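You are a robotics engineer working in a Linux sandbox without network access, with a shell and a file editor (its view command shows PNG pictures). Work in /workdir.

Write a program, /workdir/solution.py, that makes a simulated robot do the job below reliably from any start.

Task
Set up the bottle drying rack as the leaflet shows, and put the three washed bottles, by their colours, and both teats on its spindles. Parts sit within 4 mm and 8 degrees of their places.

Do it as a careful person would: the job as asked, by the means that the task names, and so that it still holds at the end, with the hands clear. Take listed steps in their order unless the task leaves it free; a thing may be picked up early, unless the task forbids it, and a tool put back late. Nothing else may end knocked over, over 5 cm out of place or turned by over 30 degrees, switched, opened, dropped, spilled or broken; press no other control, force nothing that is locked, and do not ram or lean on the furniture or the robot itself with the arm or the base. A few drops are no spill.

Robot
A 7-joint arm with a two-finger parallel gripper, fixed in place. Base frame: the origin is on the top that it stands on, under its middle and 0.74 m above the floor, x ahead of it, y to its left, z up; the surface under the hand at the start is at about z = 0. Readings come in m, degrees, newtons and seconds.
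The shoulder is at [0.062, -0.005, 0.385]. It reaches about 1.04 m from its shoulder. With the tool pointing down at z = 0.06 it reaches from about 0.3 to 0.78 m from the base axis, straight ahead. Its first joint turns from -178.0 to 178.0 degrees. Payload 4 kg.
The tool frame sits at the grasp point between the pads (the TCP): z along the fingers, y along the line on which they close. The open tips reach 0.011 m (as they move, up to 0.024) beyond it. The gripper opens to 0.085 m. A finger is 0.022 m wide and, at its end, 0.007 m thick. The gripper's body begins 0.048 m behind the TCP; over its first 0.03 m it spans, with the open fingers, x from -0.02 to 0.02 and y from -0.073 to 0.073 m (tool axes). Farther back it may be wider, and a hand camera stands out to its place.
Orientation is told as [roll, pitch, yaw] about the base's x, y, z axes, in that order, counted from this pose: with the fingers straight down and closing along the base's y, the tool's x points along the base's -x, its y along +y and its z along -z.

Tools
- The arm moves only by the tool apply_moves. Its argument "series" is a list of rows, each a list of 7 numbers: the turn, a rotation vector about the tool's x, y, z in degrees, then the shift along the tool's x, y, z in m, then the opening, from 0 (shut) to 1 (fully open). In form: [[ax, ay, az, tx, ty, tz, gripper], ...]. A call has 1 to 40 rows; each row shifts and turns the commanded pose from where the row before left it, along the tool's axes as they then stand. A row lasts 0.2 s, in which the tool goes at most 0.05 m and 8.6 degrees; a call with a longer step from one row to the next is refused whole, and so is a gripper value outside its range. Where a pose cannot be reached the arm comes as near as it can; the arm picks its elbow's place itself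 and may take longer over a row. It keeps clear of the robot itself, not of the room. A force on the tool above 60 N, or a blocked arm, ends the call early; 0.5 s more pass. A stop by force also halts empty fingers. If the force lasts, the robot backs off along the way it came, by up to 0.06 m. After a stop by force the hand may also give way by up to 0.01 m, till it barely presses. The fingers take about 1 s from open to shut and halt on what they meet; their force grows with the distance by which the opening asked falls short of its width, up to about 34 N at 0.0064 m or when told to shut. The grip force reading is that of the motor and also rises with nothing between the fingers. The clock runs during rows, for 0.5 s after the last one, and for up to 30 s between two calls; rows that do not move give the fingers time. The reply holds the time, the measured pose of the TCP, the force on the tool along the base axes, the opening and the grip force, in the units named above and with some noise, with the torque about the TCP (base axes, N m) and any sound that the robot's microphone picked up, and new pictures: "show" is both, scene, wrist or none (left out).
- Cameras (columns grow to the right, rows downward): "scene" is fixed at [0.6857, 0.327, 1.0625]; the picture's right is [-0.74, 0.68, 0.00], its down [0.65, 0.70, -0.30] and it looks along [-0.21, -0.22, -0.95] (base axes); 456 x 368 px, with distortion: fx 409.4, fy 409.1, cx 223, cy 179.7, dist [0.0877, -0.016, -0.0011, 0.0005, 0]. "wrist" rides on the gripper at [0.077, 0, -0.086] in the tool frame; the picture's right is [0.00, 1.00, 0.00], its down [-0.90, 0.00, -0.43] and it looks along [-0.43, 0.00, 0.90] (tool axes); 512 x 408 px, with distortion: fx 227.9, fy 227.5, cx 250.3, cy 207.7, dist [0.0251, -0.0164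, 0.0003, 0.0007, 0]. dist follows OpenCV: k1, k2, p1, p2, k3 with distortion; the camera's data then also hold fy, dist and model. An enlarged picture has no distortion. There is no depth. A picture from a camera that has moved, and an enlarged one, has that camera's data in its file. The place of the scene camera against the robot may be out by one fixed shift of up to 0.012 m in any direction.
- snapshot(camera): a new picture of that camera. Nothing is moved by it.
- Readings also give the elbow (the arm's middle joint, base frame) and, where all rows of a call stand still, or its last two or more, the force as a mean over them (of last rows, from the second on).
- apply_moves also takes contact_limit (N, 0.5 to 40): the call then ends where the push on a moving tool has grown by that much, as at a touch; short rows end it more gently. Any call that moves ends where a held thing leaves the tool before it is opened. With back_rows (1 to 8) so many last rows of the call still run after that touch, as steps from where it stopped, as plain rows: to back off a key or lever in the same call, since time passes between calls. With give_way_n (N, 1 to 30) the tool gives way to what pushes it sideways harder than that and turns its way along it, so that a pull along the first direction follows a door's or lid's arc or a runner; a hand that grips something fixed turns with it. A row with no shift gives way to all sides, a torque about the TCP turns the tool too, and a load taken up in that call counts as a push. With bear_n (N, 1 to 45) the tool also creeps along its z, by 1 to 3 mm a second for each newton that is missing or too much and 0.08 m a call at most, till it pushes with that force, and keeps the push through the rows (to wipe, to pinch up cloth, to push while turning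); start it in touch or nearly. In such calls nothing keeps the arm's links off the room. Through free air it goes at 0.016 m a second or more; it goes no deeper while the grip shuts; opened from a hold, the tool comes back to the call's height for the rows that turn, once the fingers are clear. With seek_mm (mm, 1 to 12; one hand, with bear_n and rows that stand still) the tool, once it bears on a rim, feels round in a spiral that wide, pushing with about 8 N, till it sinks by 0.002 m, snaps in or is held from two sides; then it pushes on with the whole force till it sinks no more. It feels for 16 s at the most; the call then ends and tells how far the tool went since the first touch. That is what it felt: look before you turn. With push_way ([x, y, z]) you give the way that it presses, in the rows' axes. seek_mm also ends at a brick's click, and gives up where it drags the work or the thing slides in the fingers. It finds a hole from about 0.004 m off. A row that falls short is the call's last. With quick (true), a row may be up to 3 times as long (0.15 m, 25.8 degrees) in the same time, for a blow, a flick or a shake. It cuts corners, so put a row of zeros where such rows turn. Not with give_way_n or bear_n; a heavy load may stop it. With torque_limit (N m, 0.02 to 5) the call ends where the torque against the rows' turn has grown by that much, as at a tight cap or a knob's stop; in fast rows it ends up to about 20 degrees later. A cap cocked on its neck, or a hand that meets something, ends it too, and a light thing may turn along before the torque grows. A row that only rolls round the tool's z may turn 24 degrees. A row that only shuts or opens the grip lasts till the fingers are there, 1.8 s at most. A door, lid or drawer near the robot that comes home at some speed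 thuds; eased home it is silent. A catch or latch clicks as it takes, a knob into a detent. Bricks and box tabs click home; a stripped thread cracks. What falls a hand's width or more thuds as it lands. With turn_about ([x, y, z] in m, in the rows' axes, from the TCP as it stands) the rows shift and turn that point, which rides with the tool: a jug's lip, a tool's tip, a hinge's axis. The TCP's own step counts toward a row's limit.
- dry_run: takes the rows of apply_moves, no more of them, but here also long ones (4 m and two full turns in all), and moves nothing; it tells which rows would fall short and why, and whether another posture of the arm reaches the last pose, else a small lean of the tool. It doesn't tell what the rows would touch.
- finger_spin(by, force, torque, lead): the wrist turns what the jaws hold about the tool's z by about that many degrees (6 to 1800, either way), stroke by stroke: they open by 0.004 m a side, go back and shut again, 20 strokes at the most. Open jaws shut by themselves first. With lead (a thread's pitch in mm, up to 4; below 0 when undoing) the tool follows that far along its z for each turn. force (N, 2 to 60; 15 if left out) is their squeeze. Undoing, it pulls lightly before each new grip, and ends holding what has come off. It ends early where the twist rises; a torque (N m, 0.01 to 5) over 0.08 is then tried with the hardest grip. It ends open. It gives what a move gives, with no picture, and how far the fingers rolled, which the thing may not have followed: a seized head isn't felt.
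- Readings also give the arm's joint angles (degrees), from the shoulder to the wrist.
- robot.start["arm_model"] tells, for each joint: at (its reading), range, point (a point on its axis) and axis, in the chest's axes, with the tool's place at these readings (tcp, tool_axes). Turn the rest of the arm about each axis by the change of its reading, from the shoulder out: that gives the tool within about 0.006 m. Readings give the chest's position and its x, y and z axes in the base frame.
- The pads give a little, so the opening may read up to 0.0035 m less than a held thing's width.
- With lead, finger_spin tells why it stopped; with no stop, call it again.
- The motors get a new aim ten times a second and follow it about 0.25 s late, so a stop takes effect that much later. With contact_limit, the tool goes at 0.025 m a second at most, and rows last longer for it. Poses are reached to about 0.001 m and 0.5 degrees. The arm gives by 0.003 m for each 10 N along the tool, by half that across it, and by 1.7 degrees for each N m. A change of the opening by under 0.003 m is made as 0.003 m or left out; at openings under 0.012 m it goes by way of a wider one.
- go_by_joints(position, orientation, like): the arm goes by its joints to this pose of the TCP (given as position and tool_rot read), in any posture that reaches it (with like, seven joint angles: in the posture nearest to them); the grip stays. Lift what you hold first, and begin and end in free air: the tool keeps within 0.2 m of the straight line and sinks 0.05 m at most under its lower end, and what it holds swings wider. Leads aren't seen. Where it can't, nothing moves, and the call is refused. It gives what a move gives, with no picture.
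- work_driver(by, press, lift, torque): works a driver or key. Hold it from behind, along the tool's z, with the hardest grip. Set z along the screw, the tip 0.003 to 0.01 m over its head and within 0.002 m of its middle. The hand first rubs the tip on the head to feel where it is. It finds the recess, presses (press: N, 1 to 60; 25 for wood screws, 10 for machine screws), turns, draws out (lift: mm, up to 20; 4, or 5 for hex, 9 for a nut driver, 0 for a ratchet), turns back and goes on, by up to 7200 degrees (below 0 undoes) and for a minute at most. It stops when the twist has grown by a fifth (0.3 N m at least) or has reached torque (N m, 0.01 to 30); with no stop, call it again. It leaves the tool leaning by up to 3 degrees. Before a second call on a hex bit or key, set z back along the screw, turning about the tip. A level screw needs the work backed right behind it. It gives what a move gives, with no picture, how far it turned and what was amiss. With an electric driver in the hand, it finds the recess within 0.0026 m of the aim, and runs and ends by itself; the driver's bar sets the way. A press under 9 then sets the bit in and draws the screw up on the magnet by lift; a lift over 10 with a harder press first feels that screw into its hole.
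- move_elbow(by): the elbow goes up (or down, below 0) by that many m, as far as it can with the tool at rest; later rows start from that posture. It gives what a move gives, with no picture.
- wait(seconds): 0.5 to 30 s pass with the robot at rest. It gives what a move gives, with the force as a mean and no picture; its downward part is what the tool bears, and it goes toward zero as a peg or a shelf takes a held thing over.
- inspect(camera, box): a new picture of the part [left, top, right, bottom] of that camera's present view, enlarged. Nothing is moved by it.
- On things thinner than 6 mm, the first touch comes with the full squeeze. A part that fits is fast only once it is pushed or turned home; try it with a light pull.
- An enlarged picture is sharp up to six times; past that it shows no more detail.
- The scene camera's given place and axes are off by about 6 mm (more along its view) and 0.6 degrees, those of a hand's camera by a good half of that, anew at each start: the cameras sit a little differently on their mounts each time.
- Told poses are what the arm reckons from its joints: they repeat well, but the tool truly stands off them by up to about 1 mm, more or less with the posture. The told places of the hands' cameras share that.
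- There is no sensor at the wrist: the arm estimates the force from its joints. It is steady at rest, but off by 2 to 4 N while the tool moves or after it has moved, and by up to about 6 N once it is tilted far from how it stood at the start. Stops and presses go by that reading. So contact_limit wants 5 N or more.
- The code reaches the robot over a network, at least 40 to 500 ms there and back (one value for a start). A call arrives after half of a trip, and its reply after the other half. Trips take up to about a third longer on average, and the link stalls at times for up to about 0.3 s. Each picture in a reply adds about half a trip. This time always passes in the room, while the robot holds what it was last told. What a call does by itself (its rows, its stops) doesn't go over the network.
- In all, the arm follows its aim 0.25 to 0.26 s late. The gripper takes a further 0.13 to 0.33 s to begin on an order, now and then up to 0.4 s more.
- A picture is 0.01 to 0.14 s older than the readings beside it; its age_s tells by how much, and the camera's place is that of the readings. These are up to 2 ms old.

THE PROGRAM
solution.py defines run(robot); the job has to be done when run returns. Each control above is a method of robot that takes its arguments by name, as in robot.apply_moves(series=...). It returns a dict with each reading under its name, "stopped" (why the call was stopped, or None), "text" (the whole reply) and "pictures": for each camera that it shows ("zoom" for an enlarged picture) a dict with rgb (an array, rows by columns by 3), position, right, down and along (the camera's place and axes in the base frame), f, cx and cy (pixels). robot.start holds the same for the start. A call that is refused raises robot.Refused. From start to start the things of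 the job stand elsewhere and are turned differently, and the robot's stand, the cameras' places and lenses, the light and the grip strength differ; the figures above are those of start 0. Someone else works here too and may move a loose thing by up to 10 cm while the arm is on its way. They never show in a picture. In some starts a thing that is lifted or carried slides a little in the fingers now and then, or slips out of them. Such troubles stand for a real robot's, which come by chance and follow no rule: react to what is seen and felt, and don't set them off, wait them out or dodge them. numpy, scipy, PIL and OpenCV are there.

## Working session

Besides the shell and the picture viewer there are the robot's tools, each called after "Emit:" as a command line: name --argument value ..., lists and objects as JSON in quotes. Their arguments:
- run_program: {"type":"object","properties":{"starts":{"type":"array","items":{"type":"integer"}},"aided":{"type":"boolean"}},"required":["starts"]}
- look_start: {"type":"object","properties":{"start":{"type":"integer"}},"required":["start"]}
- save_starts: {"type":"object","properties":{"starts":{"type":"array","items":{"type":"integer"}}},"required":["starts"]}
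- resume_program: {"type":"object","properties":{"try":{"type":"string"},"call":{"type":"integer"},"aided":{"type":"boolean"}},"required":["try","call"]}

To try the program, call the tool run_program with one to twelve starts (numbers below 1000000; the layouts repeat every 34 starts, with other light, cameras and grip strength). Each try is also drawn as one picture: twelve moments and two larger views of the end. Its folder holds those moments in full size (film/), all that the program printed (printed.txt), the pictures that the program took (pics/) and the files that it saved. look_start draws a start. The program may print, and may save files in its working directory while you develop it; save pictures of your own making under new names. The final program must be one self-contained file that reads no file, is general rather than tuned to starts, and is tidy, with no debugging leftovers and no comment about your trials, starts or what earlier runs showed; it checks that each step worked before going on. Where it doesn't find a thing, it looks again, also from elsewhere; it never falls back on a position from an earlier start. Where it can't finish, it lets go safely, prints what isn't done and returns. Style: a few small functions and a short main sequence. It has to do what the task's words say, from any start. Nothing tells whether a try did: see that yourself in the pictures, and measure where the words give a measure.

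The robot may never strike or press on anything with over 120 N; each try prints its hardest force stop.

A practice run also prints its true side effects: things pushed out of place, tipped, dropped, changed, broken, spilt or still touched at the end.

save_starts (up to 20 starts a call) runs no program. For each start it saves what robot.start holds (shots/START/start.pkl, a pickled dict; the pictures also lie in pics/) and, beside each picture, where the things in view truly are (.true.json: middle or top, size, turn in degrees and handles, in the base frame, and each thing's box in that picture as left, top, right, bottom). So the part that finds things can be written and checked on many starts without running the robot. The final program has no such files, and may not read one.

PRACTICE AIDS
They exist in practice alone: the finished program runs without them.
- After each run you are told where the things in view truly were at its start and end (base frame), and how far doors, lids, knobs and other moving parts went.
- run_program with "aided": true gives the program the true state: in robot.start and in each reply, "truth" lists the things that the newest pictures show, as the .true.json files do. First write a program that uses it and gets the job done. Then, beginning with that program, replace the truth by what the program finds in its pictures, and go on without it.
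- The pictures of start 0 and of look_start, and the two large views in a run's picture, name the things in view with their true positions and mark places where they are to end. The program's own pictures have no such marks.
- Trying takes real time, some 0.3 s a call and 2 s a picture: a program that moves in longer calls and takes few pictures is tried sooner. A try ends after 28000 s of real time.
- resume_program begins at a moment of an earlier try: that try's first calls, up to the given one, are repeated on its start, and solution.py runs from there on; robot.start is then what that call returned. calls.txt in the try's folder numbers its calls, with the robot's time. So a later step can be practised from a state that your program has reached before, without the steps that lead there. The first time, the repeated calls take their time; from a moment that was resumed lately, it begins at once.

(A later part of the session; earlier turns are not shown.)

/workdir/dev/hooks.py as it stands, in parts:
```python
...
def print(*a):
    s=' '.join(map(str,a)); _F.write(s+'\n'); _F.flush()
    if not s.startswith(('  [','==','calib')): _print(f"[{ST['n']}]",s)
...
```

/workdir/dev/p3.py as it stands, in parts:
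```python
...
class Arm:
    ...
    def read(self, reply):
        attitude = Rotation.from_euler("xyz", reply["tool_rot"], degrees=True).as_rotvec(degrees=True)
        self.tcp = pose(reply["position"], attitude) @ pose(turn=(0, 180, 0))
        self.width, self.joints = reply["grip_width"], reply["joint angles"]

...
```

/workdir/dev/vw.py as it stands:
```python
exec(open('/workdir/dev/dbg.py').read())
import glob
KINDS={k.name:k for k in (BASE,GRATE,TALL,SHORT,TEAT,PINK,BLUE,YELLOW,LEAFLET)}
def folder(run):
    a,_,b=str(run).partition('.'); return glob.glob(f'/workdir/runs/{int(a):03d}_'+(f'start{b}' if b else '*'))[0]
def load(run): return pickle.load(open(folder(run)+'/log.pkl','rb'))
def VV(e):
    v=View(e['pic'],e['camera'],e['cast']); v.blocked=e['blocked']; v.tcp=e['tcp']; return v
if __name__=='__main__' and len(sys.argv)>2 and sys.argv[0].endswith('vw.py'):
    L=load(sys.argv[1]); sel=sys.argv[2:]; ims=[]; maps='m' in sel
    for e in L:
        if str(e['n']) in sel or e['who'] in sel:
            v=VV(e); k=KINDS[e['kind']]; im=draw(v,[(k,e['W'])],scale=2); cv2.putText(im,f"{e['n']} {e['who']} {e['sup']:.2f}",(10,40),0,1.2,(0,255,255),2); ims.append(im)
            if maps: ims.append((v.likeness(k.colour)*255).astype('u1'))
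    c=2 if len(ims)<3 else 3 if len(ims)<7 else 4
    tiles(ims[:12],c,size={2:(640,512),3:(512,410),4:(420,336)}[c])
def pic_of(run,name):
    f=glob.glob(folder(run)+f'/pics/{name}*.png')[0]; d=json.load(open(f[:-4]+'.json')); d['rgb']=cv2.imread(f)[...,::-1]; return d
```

Emit:
run_program --starts '[106,128,130,131,132,133,134,135]' --aided true

```text
start 106: the program ran to its end; ended at 915 s after 616 calls; force stops 0; side effects: none; picture: runs/038_start106/film.png
truly, at the start (base frame, m): white drip base middle [0.407, -0.258, 0.013], turned 0.0 degrees; green rack grate middle [0.089, -0.26, 0.022], turned 90.0 degrees; tall white spindle middle [0.584, -0.336, 0.051], turned 0.0 degrees; tall white spindle middle [0.584, -0.26, 0.051], turned 0.0 degrees; tall white spindle middle [0.584, -0.184, 0.051], turned 0.0 degrees; short purple spindle middle [0.205, -0.346, 0.028], turned 0.0 degrees; short purple spindle middle [0.205, -0.292, 0.028], turned 0.0 degrees; washed pink bottle middle [0.775, -0.375, 0.054], turned 115.0 degrees; washed blue bottle middle [0.677, -0.184, 0.058], turned 0.0 degrees; washed yellow bottle middle [0.677, -0.336, 0.058], turned 0.0 degrees; washed silicone teat middle [0.205, -0.236, 0.025], turned 0.0 degrees; washed silicone teat middle [0.205, -0.176, 0.025], turned 0.0 degrees; washed bottle tray middle [0.632, -0.26, 0.007], turned 0.0 degrees; bottle rack leaflet middle [0.465, 0.014, 0.133], turned 7.0 degrees; grate tray middle [0.133, -0.26, 0.007], turned 0.0 degrees
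truly, at the end (base frame, m): white drip base middle [0.407, -0.257, 0.013], turned 0.0 degrees; green rack grate middle [0.408, -0.246, 0.031], turned 0.0 degrees; tall white spindle middle [0.334, -0.219, 0.068], turned 10.0 degrees; tall white spindle middle [0.408, -0.219, 0.068], turned 61.0 degrees; tall white spindle middle [0.482, -0.219, 0.068], turned 61.0 degrees; short purple spindle middle [0.47, -0.279, 0.045], turned 15.0 degrees; short purple spindle middle [0.346, -0.279, 0.045], turned -33.0 degrees; washed pink bottle middle [0.336, -0.217, 0.083], turned 137.0 degrees; washed blue bottle middle [0.409, -0.218, 0.083], turned -14.0 degrees; washed yellow bottle middle [0.482, -0.218, 0.083], turned 16.0 degrees; washed silicone teat middle [0.587, -0.331, 0.025], turned 39.0 degrees; washed silicone teat middle [0.205, -0.176, 0.025], turned 0.0 degrees; washed bottle tray middle [0.635, -0.261, 0.007], turned 0.0 degrees; bottle rack leaflet middle [0.465, 0.014, 0.133], turned 7.0 degrees
[25] untwist from (-8.5, -14.6, 53.9, 107.4, 12.0, 81.6, -30.2)
[273] Setback: the teat does not go home
[301] Setback: the teat has been moved
[325] Setback: the teat has been moved
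[349] Setback: the teat has been moved
[373] Setback: the teat has been moved
[397] Setback: the teat has been moved
[421] Setback: the teat has been moved
[445] Setback: the teat has been moved
[469] Setback: the teat has been moved
[493] Setback: the teat has been moved
[517] Setback: the teat has been moved
[541] Setback: the teat has been moved
[565] Setback: the teat has been moved
[589] Setback: the teat has been moved
[613] Setback: the teat has been moved
[616] Not done: teat, teat
[616] elbow minx -41 minz 516 side -172..110
[616] end t 914.9 press None done 9 jams pink5@171 pink5@173 teat9@244 teat8@246 teat8@252 teat7@254 teat7@261 teat7@263 teat6@271 teat6@273

start 128: the program ran to its end; ended at 689 s after 389 calls; force stops 0; side effects: none; picture: runs/038_start128/film.png
truly, at the start (base frame, m): white drip base middle [0.442, -0.333, 0.013], turned 3.0 degrees; green rack grate middle [0.139, -0.36, 0.022], turned 90.0 degrees; tall white spindle middle [0.634, -0.436, 0.051], turned 0.0 degrees; tall white spindle middle [0.695, -0.357, 0.051], turned 73.0 degrees; tall white spindle middle [0.634, -0.284, 0.051], turned 0.0 degrees; short purple spindle middle [0.255, -0.446, 0.028], turned 0.0 degrees; short purple spindle middle [0.255, -0.392, 0.028], turned 0.0 degrees; washed pink bottle middle [0.812, -0.371, 0.054], turned 32.0 degrees; washed blue bottle middle [0.713, -0.277, 0.058], turned -160.0 degrees; washed yellow bottle middle [0.727, -0.436, 0.058], turned 0.0 degrees; washed silicone teat middle [0.255, -0.336, 0.025], turned 0.0 degrees; washed silicone teat middle [0.255, -0.276, 0.025], turned 0.0 degrees; grate tray middle [0.183, -0.36, 0.007], turned 0.0 degrees
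truly, at the end (base frame, m): white drip base middle [0.444, -0.333, 0.013], turned 3.0 degrees; green rack grate middle [0.444, -0.323, 0.031], turned 3.0 degrees; tall white spindle middle [0.369, -0.3, 0.068], turned 48.0 degrees; tall white spindle middle [0.517, -0.292, 0.068], turned -159.0 degrees; tall white spindle middle [0.443, -0.296, 0.068], turned 100.0 degrees; short purple spindle middle [0.508, -0.353, 0.045], turned 44.0 degrees; washed pink bottle middle [0.37, -0.299, 0.083], turned 154.0 degrees; washed blue bottle middle [0.445, -0.296, 0.083], turned -156.0 degrees; washed yellow bottle middle [0.519, -0.291, 0.083], turned 19.0 degrees; washed silicone teat middle [0.385, -0.358, 0.081], turned 6.0 degrees; washed silicone teat middle [0.508, -0.352, 0.081], turned -9.0 degrees; bottle rack leaflet middle [0.456, -0.08, 0.133], turned -10.0 degrees; washed bottle tray middle [0.684, -0.361, 0.007], turned 0.0 degrees; grate tray middle [0.183, -0.36, 0.007], turned 0.0 degrees
[311] Setback: the teat does not go home
[389] The rack is set up, with the bottles and teats on it.
[389] elbow minx 151 minz 507 side -133..129
[389] end t 687.9 press None done 11 jams short9@120 short9@142 teat9@283 teat7@285 teat7@291 teat6@293 teat6@300 teat6@302 teat5@309 teat5@311 teat7@351

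start 130: the program ran to its end; ended at 606 s after 323 calls; force stops 0; side effects: none; picture: runs/038_start130/film.png
truly, at the start (base frame, m): white drip base middle [0.44, -0.26, 0.013], turned 0.0 degrees; green rack grate middle [0.139, -0.26, 0.022], turned 90.0 degrees; tall white spindle middle [0.634, -0.336, 0.051], turned 0.0 degrees; tall white spindle middle [0.634, -0.26, 0.051], turned 0.0 degrees; tall white spindle middle [0.634, -0.184, 0.051], turned 0.0 degrees; short purple spindle middle [0.255, -0.346, 0.028], turned 0.0 degrees; short purple spindle middle [0.255, -0.292, 0.028], turned 0.0 degrees; washed pink bottle middle [0.727, -0.26, 0.058], turned 0.0 degrees; washed blue bottle middle [0.844, -0.161, 0.054], turned -47.0 degrees; washed yellow bottle middle [0.853, -0.326, 0.054], turned 76.0 degrees; washed silicone teat middle [0.255, -0.236, 0.025], turned 0.0 degrees; washed silicone teat middle [0.255, -0.176, 0.025], turned 0.0 degrees; grate tray middle [0.183, -0.26, 0.007], turned 0.0 degrees; bottle rack leaflet middle [0.499, 0.032, 0.133], turned -16.0 degrees; washed bottle tray middle [0.682, -0.26, 0.007], turned 0.0 degrees
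truly, at the end (base frame, m): white drip base middle [0.44, -0.26, 0.013], turned 0.0 degrees; green rack grate middle [0.441, -0.251, 0.031], turned 0.0 degrees; tall white spindle middle [0.367, -0.224, 0.068], turned -16.0 degrees; tall white spindle middle [0.441, -0.224, 0.068], turned 61.0 degrees; tall white spindle middle [0.515, -0.224, 0.068], turned -45.0 degrees; short purple spindle middle [0.503, -0.284, 0.045], turned 5.0 degrees; short purple spindle middle [0.379, -0.284, 0.045], turned -64.0 degrees; washed pink bottle middle [0.369, -0.224, 0.083], turned -45.0 degrees; washed blue bottle middle [0.443, -0.224, 0.083], turned -63.0 degrees; washed yellow bottle middle [0.517, -0.225, 0.083], turned 78.0 degrees; washed silicone teat middle [0.379, -0.284, 0.081], turned 8.0 degrees; washed silicone teat middle [0.503, -0.284, 0.081], turned -23.0 degrees; bottle rack leaflet middle [0.499, 0.032, 0.133], turned -16.0 degrees; washed bottle tray middle [0.682, -0.26, 0.007], turned 0.0 degrees; grate tray middle [0.183, -0.26, 0.007], turned 0.0 degrees
[323] The rack is set up, with the bottles and teats on it.
[323] elbow minx 150 minz 496 side -143..128
[323] end t 603.9 press None done 11 jams teat8@256 teat7@285

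start 131: the program ran to its end; ended at 671 s after 367 calls; force stops 0; side effects: none; picture: runs/038_start131/film.png
truly, at the start (base frame, m): white drip base middle [0.403, -0.273, 0.013], turned -3.0 degrees; green rack grate middle [0.089, -0.31, 0.022], turned 90.0 degrees; tall white spindle middle [0.584, -0.386, 0.051], turned 0.0 degrees; tall white spindle middle [0.609, -0.294, 0.051], turned -82.0 degrees; tall white spindle middle [0.632, -0.222, 0.051], turned 1.0 degrees; short purple spindle middle [0.205, -0.396, 0.028], turned 0.0 degrees; short purple spindle middle [0.205, -0.342, 0.028], turned 0.0 degrees; washed pink bottle middle [0.677, -0.31, 0.058], turned 0.0 degrees; washed blue bottle middle [0.77, -0.231, 0.054], turned 19.0 degrees; washed yellow bottle middle [0.754, -0.414, 0.054], turned -21.0 degrees; washed silicone teat middle [0.205, -0.286, 0.025], turned 0.0 degrees; washed silicone teat middle [0.205, -0.226, 0.025], turned 0.0 degrees; grate tray middle [0.133, -0.31, 0.007], turned 0.0 degrees
truly, at the end (base frame, m): white drip base middle [0.404, -0.278, 0.013], turned -5.0 degrees; green rack grate middle [0.405, -0.269, 0.031], turned -5.0 degrees; tall white spindle middle [0.334, -0.236, 0.068], turned -5.0 degrees; tall white spindle middle [0.407, -0.243, 0.068], turned -2.0 degrees; tall white spindle middle [0.481, -0.249, 0.068], turned -71.0 degrees; short purple spindle middle [0.464, -0.307, 0.045], turned 26.0 degrees; washed pink bottle middle [0.334, -0.238, 0.083], turned 44.0 degrees; washed blue bottle middle [0.408, -0.245, 0.083], turned 16.0 degrees; washed yellow bottle middle [0.482, -0.25, 0.083], turned -11.0 degrees; washed silicone teat middle [0.464, -0.307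, 0.081], turned -27.0 degrees; washed silicone teat middle [0.34, -0.298, 0.081], turned -137.0 degrees; bottle rack leaflet middle [0.345, -0.023, 0.133], turned 2.0 degrees; washed bottle tray middle [0.632, -0.31, 0.007], turned 0.0 degrees; grate tray middle [0.133, -0.31, 0.007], turned 0.0 degrees
[261] t=513.6 STOP stopped in row 5: the held thing left the tool; the commanded pose is now the measured one [ 206.8 -287.6  192.6]
[261] Setback: stopped in row 5: the held thing left the tool; the commanded pose is now the measured one
[289] t=549.6 STOP stopped in row 3: the held thing left the tool; the commanded pose is now the measured one [ 205.8 -286.4  110.1]
[289] Setback: stopped in row 3: the held thing left the tool; the commanded pose is now the measured one
[367] The rack is set up, with the bottles and teats on it.
[367] elbow minx 102 minz 513 side -164..155
[367] end t 669.2 press None done 11 jams tall12@72 tall11@94 blue6@183 teat6@241 teat11@325 teat5@327

start 132: the program ran to its end; ended at 563 s after 358 calls; force stops 0; side effects: none; picture: runs/038_start132/film.png
truly, at the start (base frame, m): white drip base middle [0.483, 0.015, 0.013], turned 45.0 degrees; green rack grate middle [0.282, -0.227, 0.022], turned 135.0 degrees; tall white spindle middle [0.686, 0.069, 0.051], turned 45.0 degrees; tall white spindle middle [0.632, 0.123, 0.051], turned 45.0 degrees; tall white spindle middle [0.578, 0.177, 0.051], turned 45.0 degrees; short purple spindle middle [0.425, -0.206, 0.028], turned 45.0 degrees; short purple spindle middle [0.387, -0.168, 0.028], turned 45.0 degrees; washed pink bottle middle [0.698, 0.189, 0.058], turned 45.0 degrees; washed blue bottle middle [0.742, 0.333, 0.054], turned -19.0 degrees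; washed yellow bottle middle [0.846, 0.18, 0.054], turned 154.0 degrees; washed silicone teat middle [0.347, -0.128, 0.025], turned 45.0 degrees; washed silicone teat middle [0.305, -0.086, 0.025], turned 45.0 degrees; bottle rack leaflet middle [0.338, 0.223, 0.133], turned 34.0 degrees
truly, at the end (base frame, m): white drip base middle [0.482, 0.015, 0.013], turned 46.0 degrees; green rack grate middle [0.475, 0.02, 0.031], turned 46.0 degrees; tall white spindle middle [0.404, -0.014, 0.068], turned 17.0 degrees; tall white spindle middle [0.456, 0.039, 0.068], turned 90.0 degrees; tall white spindle middle [0.507, 0.092, 0.068], turned 105.0 degrees; short purple spindle middle [0.455, -0.048, 0.045], turned 25.0 degrees; short purple spindle middle [0.542, 0.041, 0.045], turned 62.0 degrees; washed pink bottle middle [0.404, -0.016, 0.083], turned 33.0 degrees; washed blue bottle middle [0.457, 0.037, 0.083], turned -29.0 degrees; washed yellow bottle middle [0.507, 0.09, 0.083], turned 152.0 degrees; washed silicone teat middle [0.542, 0.041, 0.081], turned 43.0 degrees; washed silicone teat middle [0.455, -0.048, 0.081], turned 110.0 degrees; bottle rack leaflet middle [0.338, 0.223, 0.133], turned 34.0 degrees; washed bottle tray middle [0.666, 0.157, 0.007], turned 45.0 degrees; grate tray middle [0.313, -0.196, 0.007], turned 45.0 degrees
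[39] Setback: the arm fell short
[287] Setback: the teat has been moved
[358] The rack is set up, with the bottles and teats on it.
[358] elbow minx 182 minz 525 side -275..172
[358] end t 562.1 press None done 11 jams pink5@178 teat5@271

start 133: the program ran to its end; ended at 516 s after 298 calls; force stops 0; side effects: none; picture: runs/038_start133/film.png
truly, at the start (base frame, m): white drip base middle [0.493, -0.088, 0.013], turned 140.0 degrees; green rack grate middle [0.722, -0.284, 0.022], turned -135.0 degrees; tall white spindle middle [0.39, 0.172, 0.051], turned 144.0 degrees; tall white spindle middle [0.346, 0.11, 0.051], turned 144.0 degrees; tall white spindle middle [0.301, 0.048, 0.051], turned 144.0 degrees; short purple spindle middle [0.701, -0.141, 0.028], turned 135.0 degrees; short purple spindle middle [0.663, -0.179, 0.028], turned 135.0 degrees; washed pink bottle middle [0.271, 0.164, 0.058], turned 144.0 degrees; washed blue bottle middle [0.226, 0.103, 0.058], turned 144.0 degrees; washed yellow bottle middle [0.248, 0.263, 0.054], turned -159.0 degrees; washed silicone teat middle [0.623, -0.218, 0.025], turned 135.0 degrees; washed silicone teat middle [0.581, -0.261, 0.025], turned 135.0 degrees; washed bottle tray middle [0.307, 0.138, 0.007], turned 144.0 degrees
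truly, at the end (base frame, m): white drip base middle [0.492, -0.089, 0.013], turned 140.0 degrees; green rack grate middle [0.485, -0.097, 0.031], turned 140.0 degrees; tall white spindle middle [0.468, -0.118, 0.068], turned 164.0 degrees; tall white spindle middle [0.411, -0.07, 0.068], turned 164.0 degrees; tall white spindle middle [0.524, -0.165, 0.068], turned 155.0 degrees; short purple spindle middle [0.554, -0.112, 0.045], turned 124.0 degrees; short purple spindle middle [0.459, -0.032, 0.045], turned -144.0 degrees; washed pink bottle middle [0.522, -0.166, 0.083], turned 103.0 degrees; washed blue bottle middle [0.467, -0.119, 0.083], turned -136.0 degrees; washed yellow bottle middle [0.41, -0.068, 0.083], turned -94.0 degrees; washed silicone teat middle [0.553, -0.112, 0.081], turned -160.0 degrees; washed silicone teat middle [0.458, -0.033, 0.081], turned -145.0 degrees; bottle rack leaflet middle [0.251, -0.237, 0.133], turned 124.0 degrees; grate tray middle [0.691, -0.253, 0.007], turned 135.0 degrees; washed bottle tray middle [0.307, 0.138, 0.007], turned 144.0 degrees
[298] The rack is set up, with the bottles and teats on it.
[298] elbow minx 136 minz 487 side -156..146
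[298] end t 515.0 press None done 11 jams

start 134: the program ran to its end; ended at 595 s after 314 calls; force stops 0; side effects: none; picture: runs/038_start134/film.png
truly, at the start (base frame, m): white drip base middle [0.343, -0.352, 0.013], turned 1.0 degrees; green rack grate middle [0.039, -0.36, 0.022], turned 90.0 degrees; tall white spindle middle [0.534, -0.436, 0.051], turned 0.0 degrees; tall white spindle middle [0.552, -0.355, 0.051], turned -103.0 degrees; tall white spindle middle [0.534, -0.284, 0.051], turned 0.0 degrees; short purple spindle middle [0.155, -0.446, 0.028], turned 0.0 degrees; short purple spindle middle [0.155, -0.392, 0.028], turned 0.0 degrees; washed pink bottle middle [0.712, -0.349, 0.054], turned -48.0 degrees; washed blue bottle middle [0.609, -0.264, 0.058], turned 77.0 degrees; washed yellow bottle middle [0.757, -0.472, 0.054], turned -48.0 degrees; washed silicone teat middle [0.155, -0.336, 0.025], turned 0.0 degrees; washed silicone teat middle [0.155, -0.276, 0.025], turned 0.0 degrees; bottle rack leaflet middle [0.438, -0.06, 0.133], turned 0.0 degrees; washed bottle tray middle [0.582, -0.36, 0.007], turned 0.0 degrees
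truly, at the end (base frame, m): white drip base middle [0.343, -0.352, 0.013], turned 1.0 degrees; green rack grate middle [0.344, -0.341, 0.031], turned 1.0 degrees; tall white spindle middle [0.27, -0.315, 0.068], turned -15.0 degrees; tall white spindle middle [0.344, -0.314, 0.068], turned -118.0 degrees; tall white spindle middle [0.418, -0.313, 0.068], turned 91.0 degrees; short purple spindle middle [0.407, -0.373, 0.045], turned 30.0 degrees; washed pink bottle middle [0.271, -0.314, 0.083], turned 173.0 degrees; washed blue bottle middle [0.346, -0.313, 0.083], turned 62.0 degrees; washed yellow bottle middle [0.418, -0.311, 0.083], turned -34.0 degrees; washed silicone teat middle [0.282, -0.374, 0.081], turned 15.0 degrees; washed silicone teat middle [0.407, -0.373, 0.081], turned -3.0 degrees; washed bottle tray middle [0.582, -0.36, 0.007], turned 0.0 degrees; bottle rack leaflet middle [0.438, -0.06, 0.133], turned 0.0 degrees; grate tray middle [0.083, -0.36, 0.007], turned 0.0 degrees
[216] Setback: the teat has been moved
[314] The rack is set up, with the bottles and teats on it.
[314] elbow minx 59 minz 501 side -131..153
[314] end t 593.5 press None done 11 jams teat8@277

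start 135: the program ran to its end; ended at 595 s after 338 calls; force stops 0; side effects: none; picture: runs/038_start135/film.png
truly, at the start (base frame, m): white drip base middle [0.488, -0.174, 0.013], turned -1.0 degrees; green rack grate middle [0.189, -0.21, 0.022], turned 90.0 degrees; tall white spindle middle [0.684, -0.286, 0.051], turned 0.0 degrees; tall white spindle middle [0.684, -0.21, 0.051], turned 0.0 degrees; tall white spindle middle [0.684, -0.134, 0.051], turned 0.0 degrees; short purple spindle middle [0.305, -0.296, 0.028], turned 0.0 degrees; short purple spindle middle [0.305, -0.242, 0.028], turned 0.0 degrees; washed pink bottle middle [0.902, -0.151, 0.054], turned 42.0 degrees; washed blue bottle middle [0.777, -0.134, 0.058], turned 0.0 degrees; washed yellow bottle middle [0.777, -0.286, 0.058], turned 0.0 degrees; washed silicone teat middle [0.305, -0.186, 0.025], turned 0.0 degrees; washed silicone teat middle [0.305, -0.126, 0.025], turned 0.0 degrees; grate tray middle [0.233, -0.21, 0.007], turned 0.0 degrees
truly, at the end (base frame, m): white drip base middle [0.493, -0.181, 0.013], turned -3.0 degrees; green rack grate middle [0.495, -0.172, 0.031], turned -3.0 degrees; tall white spindle middle [0.496, -0.146, 0.068], turned 11.0 degrees; tall white spindle middle [0.57, -0.15, 0.068], turned 75.0 degrees; tall white spindle middle [0.422, -0.141, 0.068], turned -108.0 degrees; short purple spindle middle [0.555, -0.209, 0.045], turned -9.0 degrees; short purple spindle middle [0.431, -0.202, 0.045], turned -40.0 degrees; washed pink bottle middle [0.424, -0.143, 0.083], turned 83.0 degrees; washed blue bottle middle [0.497, -0.147, 0.083], turned -3.0 degrees; washed yellow bottle middle [0.572, -0.151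, 0.083], turned -4.0 degrees; washed silicone teat middle [0.554, -0.209, 0.081], turned -48.0 degrees; washed silicone teat middle [0.43, -0.201, 0.081], turned -106.0 degrees; washed bottle tray middle [0.732, -0.21, 0.007], turned 0.0 degrees; bottle rack leaflet middle [0.546, 0.115, 0.133], turned -5.0 degrees; grate tray middle [0.233, -0.21, 0.007], turned 0.0 degrees
[338] The rack is set up, with the bottles and teats on it.
[338] elbow minx 85 minz 495 side -152..117
[338] end t 594.0 press None done 11 jams grate6@30 tall13@80 tall12@102 short10@127 short12@151 blue6@212 teat6@270 teat7@299
```

```bash
cd /workdir; sed -n '/== teat/,$p' runs/038_start106/dev.txt | grep -v "measure_seated\|measure_rack" | cut -c1-190 | head -44; for r in 036_start110 038_start132 038_start134; do echo $r; grep -B3 "has been moved" runs/$r/dev.txt | cut -c1-170; done
```

```text
== teat t=430.8 call 225
  [228] measure_loose teat          sup 1.00 moved [-0.1 -0.4  2.5] err [ 0.   0.3 -0. ] lean 0.0/0
  [229] grip 25.6 0.1
  [231] measure_loose teat          sup 1.00 moved [-0.   0.2  0.3] err [-0.   0.5  0.3] lean 0.0/0
  [233] lower left 0.0 F [0.5, 0.4, 0.1] stop False stance [-58.3 277.   57.8  -4.4  -0.   -0.2] j [-59.  45.  -0. 139.  -4.  -4.  -1.]
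  [234] grip 9.0 17.4
  [239] measure_held  teat          sup 0.95 moved [-0.7 -1.1 -0.3] err [-0.1  0.2  0.4] lean 0.5/0
  [243] settle 4 miss(tool) [ 0.6 -0.4  0.4]
  [244] lower left 12.0 F [1.2, 0.3, -0.5] stop True stance [-44.1 400.7 122.6 -18.4   0.4  -0.5] j [-43.  38.   1. 116.  -3.  25. -16.]
  [246] lower left 10.8 F [0.4, 0.0, 1.9] stop True stance [-44.  401.1 121.4 -18.6   0.4  -0.8] j [-42.  38.   2. 116.  -4.  25. -14.]
  [249] measure_held  teat          sup 0.93 moved [-2.4  0.6 -0.3] err [-1.5  0.9 -1.2] lean 0.4/3
  [slide teat [-0.1  0.9 -1. ] tilt 3 fit err [-1.5  0.9 -1.2] lean 0.4/3 0.93
  [251] settle 2 miss(tool) [0.  0.3 0.2]
  [252] lower left 10.7 F [-0.6, 1.5, 1.7] stop True stance [-43.9 402.3 121.5 -18.7   0.3  -0.3] j [-42.  38.   3. 116.  -4.  26. -14.]
  [254] lower left 10.2 F [1.3, 0.7, -0.1] stop True stance [-43.9 402.8 121.  -18.7   0.3  -0.4] j [-42.  39.   4. 116.  -6.  26. -13.]
  [257] measure_held  teat          sup 0.92 moved [ 0.3  0.1 -0.4] err [-1.2  1.5 -1.3] lean 0.4/3
  [slide teat [ 1.9 -0.7 -0.9] tilt 3 fit err [-1.2  1.5 -1.3] lean 0.4/3 0.92
  [260] settle 3 miss(tool) [ 0.  -0.3  0.4]
  [261] lower left 10.4 F [0.2, 1.5, 0.5] stop True stance [-43.8 400.4 121.6 -18.7   0.4  -0.5] j [-42.  38.   4. 116.  -6.  25. -13.]
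  [263] lower left 9.9 F [0.5, 1.6, 0.5] stop True stance [-43.7 401.4 121.1 -19.    0.1  -0.9] j [-40.  38.   5. 116.  -7.  25. -12.]
  [266] measure_held  teat          sup 0.94 moved [ 0.1  0.1 -0.5] err [-1.   1.2 -2.4] lean 0.7/2
  [270] settle 4 miss(tool) [-0.   0.5  0.7]
  [271] lower left 9.3 F [-0.2, 1.9, -0.1] stop True stance [-44.1 404.1 121.  -18.5   0.5  -0.7] j [-41.  39.   4. 116.  -7.  25. -11.]
  [273] lower left 8.7 F [1.4, 1.1, 1.3] stop True stance [-44.2 405.7 120.4 -18.4   0.2  -1. ] j [-40.  39.   6. 116.  -8.  25. -11.]
Setback: the teat does not go home
  [274] grip 9.0 17.6
  [276] lower left 12.6 F [0.8, 1.1, -1.6] stop True stance [-32.2 622.3  56.1  -0.6   0.5  -0.4] j [-32.  64.   1.  66.  -2.  50.   1.]
  [277] grip 25.6 0.1
  [279] grip 39.7 0.1
  [281] grip 85.1 0.1
== teat t=555.5 call 295
  [298] measure_loose teat          sup 1.00 moved [0.3 0.2 2.7] err [0.1 0.4 0.2] lean 0.0/0
  [299] grip 25.6 0.0
  [301] measure_loose teat          sup 1.00 moved [-0.7  0.4 -0.6] err [-0.6  0.7 -0.4] lean 0.0/0
Setback: the teat has been moved
  [302] grip 25.6 0.2
  [303] grip 39.7 0.1
  [305] grip 85.1 0.1
== teat t=581.2 call 319
  [322] measure_loose teat          sup 1.00 moved [ 0.1 -0.  -0. ] err [0.3 0.3 0.2] lean 0.0/0
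  [323] grip 25.9 0.0
  [325] measure_loose teat          sup 1.00 moved [-0.9  0.4 -0.6] err [-0.7  0.7 -0.4] lean 0.0/0
Setback: the teat has been moved
  [326] grip 25.9 0.0
036_start110
  [248] measure_loose teat          sup 1.00 moved [-0.5  0.4  2.2] err [-1.4 -0.3 -0.3] lean 0.0/0
  [249] grip 26.0 0.1
  [251] measure_loose teat          sup 0.00 moved [-12.  12.   0.] err [30.6 49.7 -0.3] lean 0.0/0
Setback: the teat has been moved
038_start132
  [284] measure_loose teat          sup 1.00 moved [-0.5 -0.7  1.8] err [-0.7 -0.9 -0.7] lean 0.0/0
  [285] grip 26.0 0.1
  [287] measure_loose teat          sup 0.00 moved [-12.  -6.   0.] err [-3.7 51.1 -0.7] lean 0.0/0
Setback: the teat has been moved
038_start134
  [213] measure_loose teat          sup 1.00 moved [-0.2 -0.2  3. ] err [-0.7 -1.5  0.5] lean 0.0/0
  [214] grip 26.3 0.1
  [216] measure_loose teat          sup 0.00 moved [-12.  -9.   0.] err [-12.7  49.5   0.5] lean 0.0/0
Setback: the teat has been moved
```

```bash
cd /workdir && python3 - <<'E'
import numpy as np
np.set_printoptions(precision=0,suppress=True,linewidth=200)
E=np.load('/workdir/runs/038_start132/elb.npy'); print(E[(E[:,0]<50)])
E=np.load('/workdir/runs/038_start106/elb.npy'); print(E[(E[:,0]<36)])
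E
cat dev/vm.py
```

```text
[[   2.  195.  169.  746.  138.  422.   87.  261.   54.   30.   65.   96.  -29.   72.  -92.]
 [   3.  252.  204.  699.  172.  421.   67.  148.   49.   41.   62.  108.  -43.   59. -100.]
 [   4.  256.   55.  753.   23.  420.   67.  149.   17.   29.   12.  106.   -8.   46. -133.]
 [   7.  309.    0.  724.  -41.  426.   71.   89.    1.   36.  -12.  108.   12.   37.  -62.]
 [  10.  275. -119.  727. -109.  442.  -20.  149.  -28.   36.  -38.  102.   27.   51.   26.]
 [  11.  272.  -76.  740.  -67.  442.  -19.  149.  -18.   33.  -23.  102.   16.   48.   36.]
 [  14.  292. -149.  703. -135.  407.  -25.   88.  -31.   42.  -41.  112.   40.   43.  104.]
 [  15.  290.  -77.  729.  -63.  407.  -25.   89.  -17.   36.  -19.  112.   19.   36.  124.]
 [  18.  229.  -63.  765.   64.  243. -214.  115.  -19.   25.   30.  128.  -23.   33.   22.]
 [  21.  229.  -63.  765.   64.  244. -213.  115.  -18.   25.   30.  128.  -23.   33.   22.]
 [  22.  291. -165.  695.   22.  244. -205.   -1.  -34.   42.    8.  131.  -39.    9.   34.]
 [  24.  292. -171.  691.   18.  244. -205.   -5.  -35.   43.    7.  131.  -39.    8.   34.]
 [  25.  299. -206.  663.   -4.  244. -205.  -35.  -40.   48.    0.  131.  -40.    1.   35.]
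 [  26.  299. -207.  663.   -7.  244. -203.  -36.  -40.   49.    0.  131.  -40.   -0.   34.]
 [  27.  349.  159.  646.  154.  395.    7.    7.   30.   51.   43.  118.  -61.   37.  -79.]
 [  28.  350.   73.  681.   68.  395.    7.    7.   15.   45.   20.  117.  -37.   24. -100.]
 [  31.  373.   76.  655.   76.  438.    1.   -8.   15.   50.   22.  109.  -36.   28. -102.]
 [  32.  374.   77.  655.   76.  439.    1.   -8.   15.   50.   22.  109.  -36.   28. -102.]
 [  33.  386.   71.  641.   71.  439.    0.  -28.   13.   52.   20.  109.  -38.   26. -101.]
 [  34.  386.   72.  641.   72.  440.    0.  -28.   14.   52.   20.  109.  -38.   26. -101.]
 [  35.  348.   84.  680.   84.  438.    1.   32.   17.   45.   26.  109.  -34.   34. -104.]
 [  38.  286. -196.  681. -243.  207.   49.  101.  -39.   46.  -80.  145.   88.   55. -110.]
 [  39.  296. -227.  649. -267.  208.   40.  100.  -42.   52.  -86.  145.   90.   60. -105.]
 [  40.  296. -227.  649. -267.  208.   40.  100.  -42.   52.  -86.  145.   90.   60. -105.]
 [  41.  296. -227.  649. -267.  208.   40.  100.  -42.   52.  -86.  145.   90.   60. -105.]
 [  42.  296. -227.  649. -267.  208.   40.  100.  -42.   52.  -86.  145.   90.   60. -105.]
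 [  43.  347. -260.  549. -275.  415.   22.  108.  -40.   68.  -85.  109.   70.   79.  -17.]
 [  44.  289.  -59.  733.  -71.  415.   22.  108.  -13.   34.  -23.  110.   20.   40.   26.]
 [  48.  182. -299.  655. -231.  255. -104.   62.  -66.   51.  -66.  136.   25.   42.  100.]
 [  49.  233. -117.  750.  -43.  255. -103.   62.  -32.   30.  -13.  138.  -23.   42.  160.]]
[[   2.  243.  -65.  758.   34.  355. -202.  149.  -18.   27.   17.  110.  -11.   44. -131.]
 [   5.  262. -146.  724.  -27.  379. -215.   89.  -35.   36.   -7.  107.    7.   37.  -57.]
 [   8.  167. -222.  726.  -96.  342. -302.  149.  -63.   36.  -33.   99.   24.   52.   30.]
 [  11.  133. -295.  676. -172.  313. -278.   89.  -75.   47.  -51.  109.   49.   49.   97.]
 [  12.  233. -164.  731.   -8.  313. -278.   89.  -42.   35.   -0.  110.    0.   35.  141.]
 [  15.  107. -178.  763.   56.  -18. -335.  114.  -73.   26.   26.  125.  -20.   33.  116.]
 [  18.  108. -178.  763.   57.  -17. -335.  115.  -73.   26.   26.  125.  -20.   33.  116.]
 [  19.  188. -259.  691.   65.   62. -259.   -1.  -62.   43.   19.  141. -101.   13.   88.]
 [  21.  198. -262.  684.   74.   62. -259.   -6.  -61.   44.   21.  141. -104.   15.   91.]
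 [  22.  240. -283.  639.  110.   61. -259.  -36.  -56.   52.   27.  141. -114.   24.  101.]
 [  23.  240. -283.  639.  110.   61. -259.  -36.  -56.   52.   27.  141. -114.   24.  101.]
 [  24.  -41.    7.  793.  -97.   61. -258.  364.   -8.  -15.   54.  107.   12.   82.  -30.]
 [  26.  303. -166.  686.   16.  321. -245.    8.  -33.   44.    6.  115.  -12.   21. -130.]
 [  29.  319. -183.  662.   20.  348. -280.   -8.  -34.   49.    7.  107.  -13.   25. -129.]
 [  30.  327. -191.  648.   18.  349. -280.  -27.  -35.   51.    6.  107.  -13.   22. -129.]
 [  31.  327. -194.  646.   17.  349. -283.  -29.  -35.   52.    6.  106.  -13.   23. -128.]
 [  32.  299. -168.  688.   20.  347. -281.   31.  -34.   44.    8.  107.  -11.   30. -131.]
 [  35.  323. -213.  635.  -38.  520. -333.  115.  -38.   54.  -12.   63.   11.   64.  -64.]]
# vm.py run.start:n ...   [m]
exec(open('/workdir/dev/vw.py').read().replace("sys.argv[0].endswith('vw.py')","False"))
ims=[]; maps='m' in sys.argv
for a in sys.argv[1:]:
    if ':' not in a: continue
    r,ns=a.split(':'); L=load(r)
    for n in ns.split(','):
        for e in [e for e in L if str(e['n'])==n][:1]:
            v=VV(e); k=KINDS[e['kind']]; im=draw(v,[(k,e['W'])],scale=2); cv2.putText(im,f"{r}:{e['n']} {e['who']} {e['sup']:.2f}",(10,40),0,1.2,(0,255,255),2); ims.append(im)
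            if maps: ims.append((v.likeness(k.colour)*255).astype('u1'))
c=2 if len(ims)<3 else 3 if len(ims) in(3,5,6) and not maps else 4
tiles(ims[:12],c,size={2:(560,448),3:(460,368),4:(380,304)}[c])
```

```bash
cd /workdir && python3 - <<'E'
import glob,re
rows=[]
for f in sorted(glob.glob('runs/03[12368]_*/dev.txt')):
    s=open(f).read()
    for blk in s.split('== ')[1:]:
        if not blk.startswith('teat'): continue
        blk=blk.split('Setback')[0]
        g=[(float(a),float(b)) for a,b in re.findall(r'grip (\d+\.\d) (\d+\.\d)',blk) if float(a)<14]
        L=re.findall(r'lower left (-?[\d.]+) F.*stance \[(.*?)\]',blk)
        H=re.findall(r'measure_held.*err (\[.*?\]) lean (\S+)',blk)
        if g and len(L)>1: rows.append((g[0][0],g[0][1],L[0][1].split()[2],[round(float(l[0])-3) for l in L[1:]],f[5:17],H[0] if H else ''))
for r in sorted(rows,key=lambda r:r[1]): print(*r)
E
sed -n 1,60p runs/038_start132/dev.txt | sed -n '/== tall/,/== tall.*call [5-9]/p' | cut -c1-160 | head -12
```

```text
10.0 7.4 58.4 [0] 031_start15/ ('[-1.2 -0.2  0.7]', '0.1/0')
10.4 7.5 59.5 [0] 031_start15/ ('[-0.9 -1.   0.2]', '0.2/0')
10.1 7.5 56.8 [5, 0] 036_start104 ('[ 0.7 -0.9  0.5]', '0.2/0')
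9.9 8.0 58.3 [1] 032_start19/ ('[-0.1 -1.   2.1]', '0.4/0')
10.0 8.1 59.7 [0] 036_start109 ('[ 0.  -1.8  0.4]', '0.5/0')
9.6 8.1 57.8 [11, 5, 4] 038_start131 ('[-1.1 -2.5  5.4]', '0.3/0')
10.1 8.2 56.9 [0] 038_start132 ('[-0.9 -1.1  0.8]', '0.2/0')
9.5 8.3 59.3 [0] 036_start115 ('[-0.6 -0.1  0.6]', '0.2/0')
10.1 8.4 57.2 [8, 0] 036_start104 ('[ 0.4 -0.9  0.6]', '0.2/0')
9.6 8.4 57.3 [7, 0] 038_start130 ('[ 0.1 -0.1  0.7]', '0.2/0')
10.1 8.5 58.2 [0] 032_start14/ ('[-0.2 -0.2  0.6]', '0.1/0')
10.4 8.5 57.3 [7, 0] 036_start109 ('[-0.2 -1.1  0.6]', '0.4/0')
10.1 8.7 58.1 [1] 032_start14/ ('[0.4 0.  0.7]', '0.2/0')
10.0 9.0 56.5 [8, 1] 036_start107 ('[-0.1  0.1  1.8]', '0.2/0')
9.9 9.2 57.1 [0] 031_start12/ ('[ 1.2  0.4 -0.4]', '0.4/1')
10.3 9.2 57.9 [7, 0] 032_start19/ ('[-1.2 -1.2  1.2]', '0.2/0')
9.6 9.4 57.5 [7, 0] 038_start135 ('[ 1.3 -0.  -0.3]', '0.1/0')
9.9 9.6 58.8 [0] 032_start20/ ('[ 0.6 -1.4  0.7]', '0.4/0')
9.5 9.7 57.6 [6, 0] 032_start23/ ('[1.3 0.5 0.4]', '0.4/1')
10.1 9.7 58.3 [0] 036_start110 ('[-0.9  0.1  0.2]', '0.1/0')
10.1 9.7 57.5 [5, -1] 038_start132 ('[-0.9 -0.7 -0.3]', '0.2/0')
9.3 9.8 60.4 [8, -1] 031_start16/ ('[ 0.4 -0.7  0.4]', '0.1/0')
9.7 9.8 58.5 [7, 0] 036_start110 ('[-0.8 -0.9 -0. ]', '0.2/0')
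9.6 9.9 59.4 [1] 031_start16/ ('[ 1.8 -0.5  0.8]', '0.4/0')
9.2 10.0 58.7 [1] 036_start111 ('[-1.1  0.2  1.8]', '0.5/0')
10.4 10.1 57.9 [7, 0] 032_start20/ ('[-0.3 -0.8  1.4]', '0.3/0')
10.0 10.1 57.4 [7, 0] 032_start21/ ('[ 0.2 -1.4  1.1]', '0.5/0')
9.6 10.1 58.6 [0] 038_start128 ('[0.5 0.6 0.7]', '0.4/0')
9.7 10.2 56.8 [1] 033_start18/ ('[-1.2 -0.9  1.3]', '0.1/0')
9.6 10.4 57.5 [6, 0] 038_start135 ('[ 0.9  0.3 -1. ]', '0.4/0')
9.6 10.5 57.9 [8, 0] 038_start130 ('[0.5 0.6 1.3]', '0.2/0')
9.6 10.6 57.9 [1] 031_start0/d ('[ 1.  -0.3  1.1]', '0.3/0')
9.6 10.7 57.1 [1] 031_start12/ ('[ 1.3 -0.6  0.5]', '0.4/0')
9.2 10.7 58.6 [1] 036_start111 ('[-0.8  0.8  1. ]', '0.5/0')
9.5 10.8 58.3 [8, 0] 032_start23/ ('[1.8 0.1 0.1]', '0.7/0')
9.7 10.8 56.6 [0] 038_start133 ('[-0.5 -1.   1.4]', '0.5/0')
9.2 10.9 59.1 [8, -1] 032_start18/ ('[-0.5 -0.3  0.6]', '0.7/0')
9.6 11.1 58.5 [1] 036_start113 ('[1.4 0.8 0.2]', '0.2/0')
9.2 11.2 58.4 [9, 1] 033_start27/ ('[0.1 0.6 1.5]', '0.2/0')
9.2 11.2 57.7 [8, 1] 033_start27/ ('[-0.9  0.1  1.3]', '0.5/1')
9.5 11.3 56.1 [0] 032_start3/d ('[ 0.8 -1.7 -0.1]', '0.1/0')
9.5 11.4 57.1 [9, 0] 031_start6/d ('[-0.6  1.6  1. ]', '0.2/0')
9.2 11.4 58.5 [12, 4] 032_start18/ ('[-1.7 -2.1  5.4]', '0.4/0')
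9.6 11.4 56.6 [6, -1] 036_start119 ('[ 0.7 -0.6 -0.2]', '0.1/0')
9.6 11.7 57.7 [7, 0] 036_start126 ('[-0.2 -1.3  1.3]', '0.4/0')
9.2 11.8 58.5 [0] 033_start18/ ('[-1.9  0.1  0.7]', '0.4/0')
9.2 11.9 57. [6, 0] 032_start3/d ('[ 0.6 -1.9  1. ]', '0.2/1')
9.2 12.0 57.9 [10, -1] 031_start27/ ('[-0.2  0.6  1.4]', '0.2/0')
9.6 12.3 58.8 [1] 036_start126 ('[ 0.8 -1.1  0.7]', '0.3/0')
8.8 12.4 58.7 [1] 036_start107 ('[-0.6  0.1  1.5]', '0.5/0')
9.1 12.5 59.1 [0] 032_start22/ ('[-1.3  0.4  1. ]', '0.1/0')
9.2 12.8 57.5 [0] 036_start113 ('[1.4 0.7 0.2]', '0.6/1')
9.3 12.8 57. [7, 0] 038_start128 ('[0.8 0.8 0.2]', '0.4/0')
9.2 13.1 59.3 [7, 0] 036_start119 ('[ 1.2 -0.8  0.2]', '0.5/0')
9.3 13.2 58.5 [6, 0] 038_start131 ('[-0.4 -0.2 -0.2]', '0.4/0')
9.6 13.3 57. [11, 3] 031_start0/d ('[2.1 1.6 3.6]', '0.2/0')
9.2 13.3 59. [0] 033_start10/ ('[0.7 0.  0.3]', '0.3/0')
9.2 13.3 59.6 [9, 1] 036_start127 ('[-0.8  0.2  1. ]', '0.4/0')
9.2 13.4 57.7 [8, 0] 036_start103 ('[-1.7 -1.1  0.4]', '0.6/0')
9.7 13.4 60. [0] 038_start133 ('[-0.3 -0.8  1.1]', '0.3/0')
9.2 13.8 58.8 [1] 036_start103 ('[-1.4 -1.2  1.9]', '0.3/0')
9.2 14.1 57.6 [0] 038_start134 ('[-0.2 -0.6  0.5]', '0.3/0')
9.3 14.2 58.3 [9, 7, 7, 6, 6, 6, 5, 5] 038_start128 ('[-0.1  0.1  0.8]', '0.3/0')
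9.2 14.4 58.2 [8, -1] 031_start27/ ('[-1.2  0.3  1.3]', '0.5/0')
9.2 14.6 57.6 [0] 036_start115 ('[-0.8  0.4 -0. ]', '0.3/1')
8.8 16.1 58.3 [8, -2] 031_start6/d ('[-1.2  1.6  0.6]', '0.4/0')
9.2 16.1 58.8 [10, 1] 036_start127 ('[-1.   0.4  1.2]', '0.5/1')
9.2 16.4 57.7 [9, 8, 7, 7, 7, 7, 7, 7] 036_start127 ('[-0.6  1.  -0.2]', '0.1/0')
8.9 16.8 58.1 [8, 0] 038_start134 ('[ 0.  -1.1  1.1]', '0.4/0')
9.6 17.2 58.7 [8, 0] 032_start21/ ('[-0.1 -1.2  0.5]', '0.6/0')
8.7 17.4 61.1 [0] 032_start22/ ('[-1.4 -0.2  1.2]', '0.3/0')
9.0 17.4 57.8 [9, 8, 8, 7, 7, 7, 6, 6] 038_start106 ('[-0.1  0.2  0.4]', '0.5/0')
9.2 17.6 57.6 [8, 0] 033_start10/ ('[1.1 0.2 0.1]', '0.2/0')
== tall spindle t=69.5 call 37
Setback: the arm fell short
  [40] grip 28.3 0.1
  [41] grip 42.4 0.0
  [42] grip 84.8 0.1
  [45] measure_rack  drip base     sup 1.00 moved [ 0.4  0.  -0.3] err [ 0.1 -0.3 -0.8] lean 0.0/0 yaw 0.3
  [46] measure_rack  drip base     sup 1.00 moved [-0.   0.  -0.2] err [ 0.  -0.3 -0.7] lean 0.0/0 yaw 0.3
  [47] measure_seated grate         sup 0.99 moved [-0.8 -0.3 -0.9] err [-0.9 -0.5 -0.9] lean 0.0/0 yaw 0.4
== tall spindle t=89.8 call 47
  [51] measure_loose tall spindle  sup 0.18 moved [-0.3  1.3 -1. ] err [-358.7 -123.    -3. ] lean 0.0/0
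  [56] measure_loose tall spindle  sup 0.98 moved [ 0.6 -0.4  1.2] err [-0.5 -0.6 -0.8] lean 0.1/0
  [57] grip 26.5 0.1
```

```bash
cd /workdir && sed -n '/== teat/,$p' runs/038_start131/dev.txt | grep -v "measure_seated [^t]\|measure_rack" | cut -c1-190 | head -60; sed -n '255,262p;286,290p' runs/038_start131/calls.txt; grep -l "\[slide" runs/03[12368]_*/dev.txt | while read f; do echo $f $(grep "\[slide" $f | grep -v "tilt [1-9]" | sed 's/fit err.*//' | tr -s ' ' | tr '\n' ' ' | cut -c1-260); done
```

```text
== teat t=436.4 call 225
  [228] measure_loose teat          sup 1.00 moved [0.5 0.1 2.3] err [ 0.6 -0.5 -0.2] lean 0.0/0
  [229] grip 26.7 0.1
  [231] measure_loose teat          sup 1.00 moved [-0.5  0.1  0.9] err [ 0.1 -0.4  0.7] lean 0.0/0
  [233] lower left 0.3 F [-2.5, -1.1, 0.2] stop False stance [-57.3 269.2  58.5 104.1   0.1  -0.3] j [-56.  45.   3. 140.  23.  -6.  82.]
  [234] grip 9.3 13.2
  [239] measure_held  teat          sup 0.94 moved [ 0.4  0.1 -0.5] err [-0.4 -0.2 -0.2] lean 0.4/0
  [240] settle 1 miss(tool) [ 0.2 -0.   0.2]
  [241] lower left 8.7 F [-2.7, -1.8, 0.4] stop True stance [-46.6 410.1 120.1 -45.7   0.2  -0.4] j [-38.  40.  12. 114. -16.  27. -30.]
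  [243] lower left 3.1 F [-0.7, 0.6, 1.9] stop True stance [-46.7 409.6 114.5 -45.5  -0.1  -0.4] j [-38.  40.  12. 114. -17.  27. -29.]
  [244] grip 26.0 0.0
  [247] grip 84.9 0.0
  [251] measure_seated teat          sup 0.99 moved [ 0.3 -0.1  1. ] err [ 1.4 -0.5  0.9] lean 0.0/0
== teat t=491.7 call 251
  [254] measure_loose teat          sup 1.00 moved [-0.  -0.   2.2] err [ 0.1 -0.5 -0.3] lean 0.0/0
  [255] grip 26.0 0.0
  [257] measure_loose teat          sup 0.98 moved [ 0.3 -0.1  1. ] err [ 0.4 -0.7  0.6] lean 0.1/0
  [259] lower left 0.3 F [-2.5, -1.7, 0.3] stop False stance [-63.  322.4  58.4   1.    0.3  -0.2] j [-63.  45.   1. 131. -11.   4.  12.]
  [260] grip 9.3 12.5
t=513.6 STOP stopped in row 5: the held thing left the tool; the commanded pose is now the measured one [ 206.8 -287.6  192.6]
Setback: stopped in row 5: the held thing left the tool; the commanded pose is now the measured one
  [263] grip 20.5 0.0
  [264] grip 85.3 0.1
  [278] measure_seated teat          sup 0.99 moved [0.2 0.1 1.1] err [ 1.  -0.8  1. ] lean 0.1/0
== teat t=521.8 call 278
  [282] measure_loose teat          sup 1.00 moved [-0.3  0.3  2.5] err [0.4 0.3 0. ] lean 0.0/0
  [283] grip 25.7 0.1
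  [285] measure_loose teat          sup 0.99 moved [ 0.3 -0.1  0.9] err [0.7 0.1 1. ] lean 0.0/0
  [287] lower left 0.2 F [-3.3, -1.1, -2.3] stop False stance [-63.1 321.7  58.7  -6.6   0.1   0. ] j [-62.  45.   2. 131. -16.   4.  10.]
  [288] grip 8.7 26.6
t=549.6 STOP stopped in row 3: the held thing left the tool; the commanded pose is now the measured one [ 205.8 -286.4  110.1]
Setback: stopped in row 3: the held thing left the tool; the commanded pose is now the measured one
  [291] grip 20.1 0.0
  [293] grip 85.3 0.0
  [307] measure_seated teat          sup 0.99 moved [ 0.2 -0.2  0.9] err [ 0.9 -0.5  0.8] lean 0.1/0
== teat t=559.8 call 307
  [311] measure_loose teat          sup 1.00 moved [0.2 0.5 2.4] err [ 0.4 -0.6 -0.1] lean 0.0/0
  [312] grip 26.4 0.1
  [314] measure_loose teat          sup 1.00 moved [ 0.  -0.1  0.8] err [ 0.4 -0.7  0.8] lean 0.0/0
  [316] lower left -0.5 F [-2.4, 0.4, 1.2] stop False stance [-63.2 321.3  57.8  -0.9   0.1   0.1] j [-62.  45.   2. 131. -15.   4.  14.]
  [317] grip 9.6 8.1
  [322] measure_held  teat          sup 0.82 moved [ 0.3 -0.2 -0.2] err [-1.1 -2.5  5.4] lean 0.3/0
  [slide teat [-2.5 -1.   5.6] tilt 0 fit err [-1.1 -2.5  5.4] lean 0.3/0 0.82
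  [324] settle 2 miss(tool) [-0.2 -0.1  0.8]
  [325] lower left 13.6 F [-1.1, 0.5, -0.1] stop True stance [-37.2 509.1 124.2 -61.6   0.4  -0.2] j [-26.  47.  19.  94. -21.  42. -44.]
  [327] lower left 8.1 F [-2.2, -0.1, 0.1] stop True stance [-37.3 508.4 118.7 -61.9   0.4   0. ] j [-26.  48.  19.  94. -22.  41. -44.]
  [329] lower left 7.0 F [-1.0, -0.9, 0.6] stop True stance [-37.3 509.1 117.6 -61.6  -0.   -0.5] j [-25.  48.  20.  94. -22.  41. -44.]
  [330] grip 26.0 0.0
  [333] grip 85.3 0.0
  [344] measure_seated teat          sup 0.97 moved [-0.6  1.3  1.7] err [-0.5  0.5  1.7] lean 0.6/0
  [345] grip 85.3 0.1
  [358] measure_seated teat          sup 1.00 moved [ 0.5 -1.3  1.1] err [ 1.1 -0.2  1.1] lean 0.1/0
  [367] measure_seated teat          sup 0.98 moved [-0.9  1.4  2.1] err [-1.2  0.4  2. ] lean 1.0/0
The rack is set up, with the bottles and teats on it.
elbow minx 102 minz 513 side -164..155
end t 669.2 press None done 11 jams tall12@72 tall11@94 blue6@183 teat6@241 teat11@325 teat5@327
255 501.6 s apply_moves
256 503.5 s apply_moves
257 503.8 s inspect
258 505.3 s apply_moves
259 509.9 s apply_moves
260 511.8 s apply_moves
261 513.6 s apply_moves
262 514.6 s apply_moves
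286 541.7 s apply_moves
287 546.4 s apply_moves
288 548.3 s apply_moves
289 549.6 s apply_moves
290 550.6 s apply_moves
runs/031_start14/dev.txt
runs/031_start3/dev.txt
runs/032_start14/dev.txt
runs/032_start18/dev.txt [slide blue bottle [ 4.3 -1.1 -2.4] tilt 0 [slide teat [ 0.3 -2. 5.4] tilt 0
runs/032_start21/dev.txt [slide short spindle [-0.1 -1.5 9.6] tilt 0
runs/032_start22/dev.txt [slide tall spindle [ 4.7 0.3 -3.9] tilt 0
runs/033_start18/dev.txt
runs/036_start104/dev.txt [slide grate [-1.1 -1.5 5.5] tilt 0
runs/036_start111/dev.txt [slide pink bottle [4.6 1.1 1. ] tilt 0
runs/036_start127/dev.txt
runs/038_start106/dev.txt
runs/038_start128/dev.txt
runs/038_start131/dev.txt [slide teat [-2.5 -1. 5.6] tilt 0
runs/038_start132/dev.txt [slide blue bottle [ 5.5 -0.5 5.1] tilt 0
runs/038_start134/dev.txt
runs/038_start135/dev.txt
```

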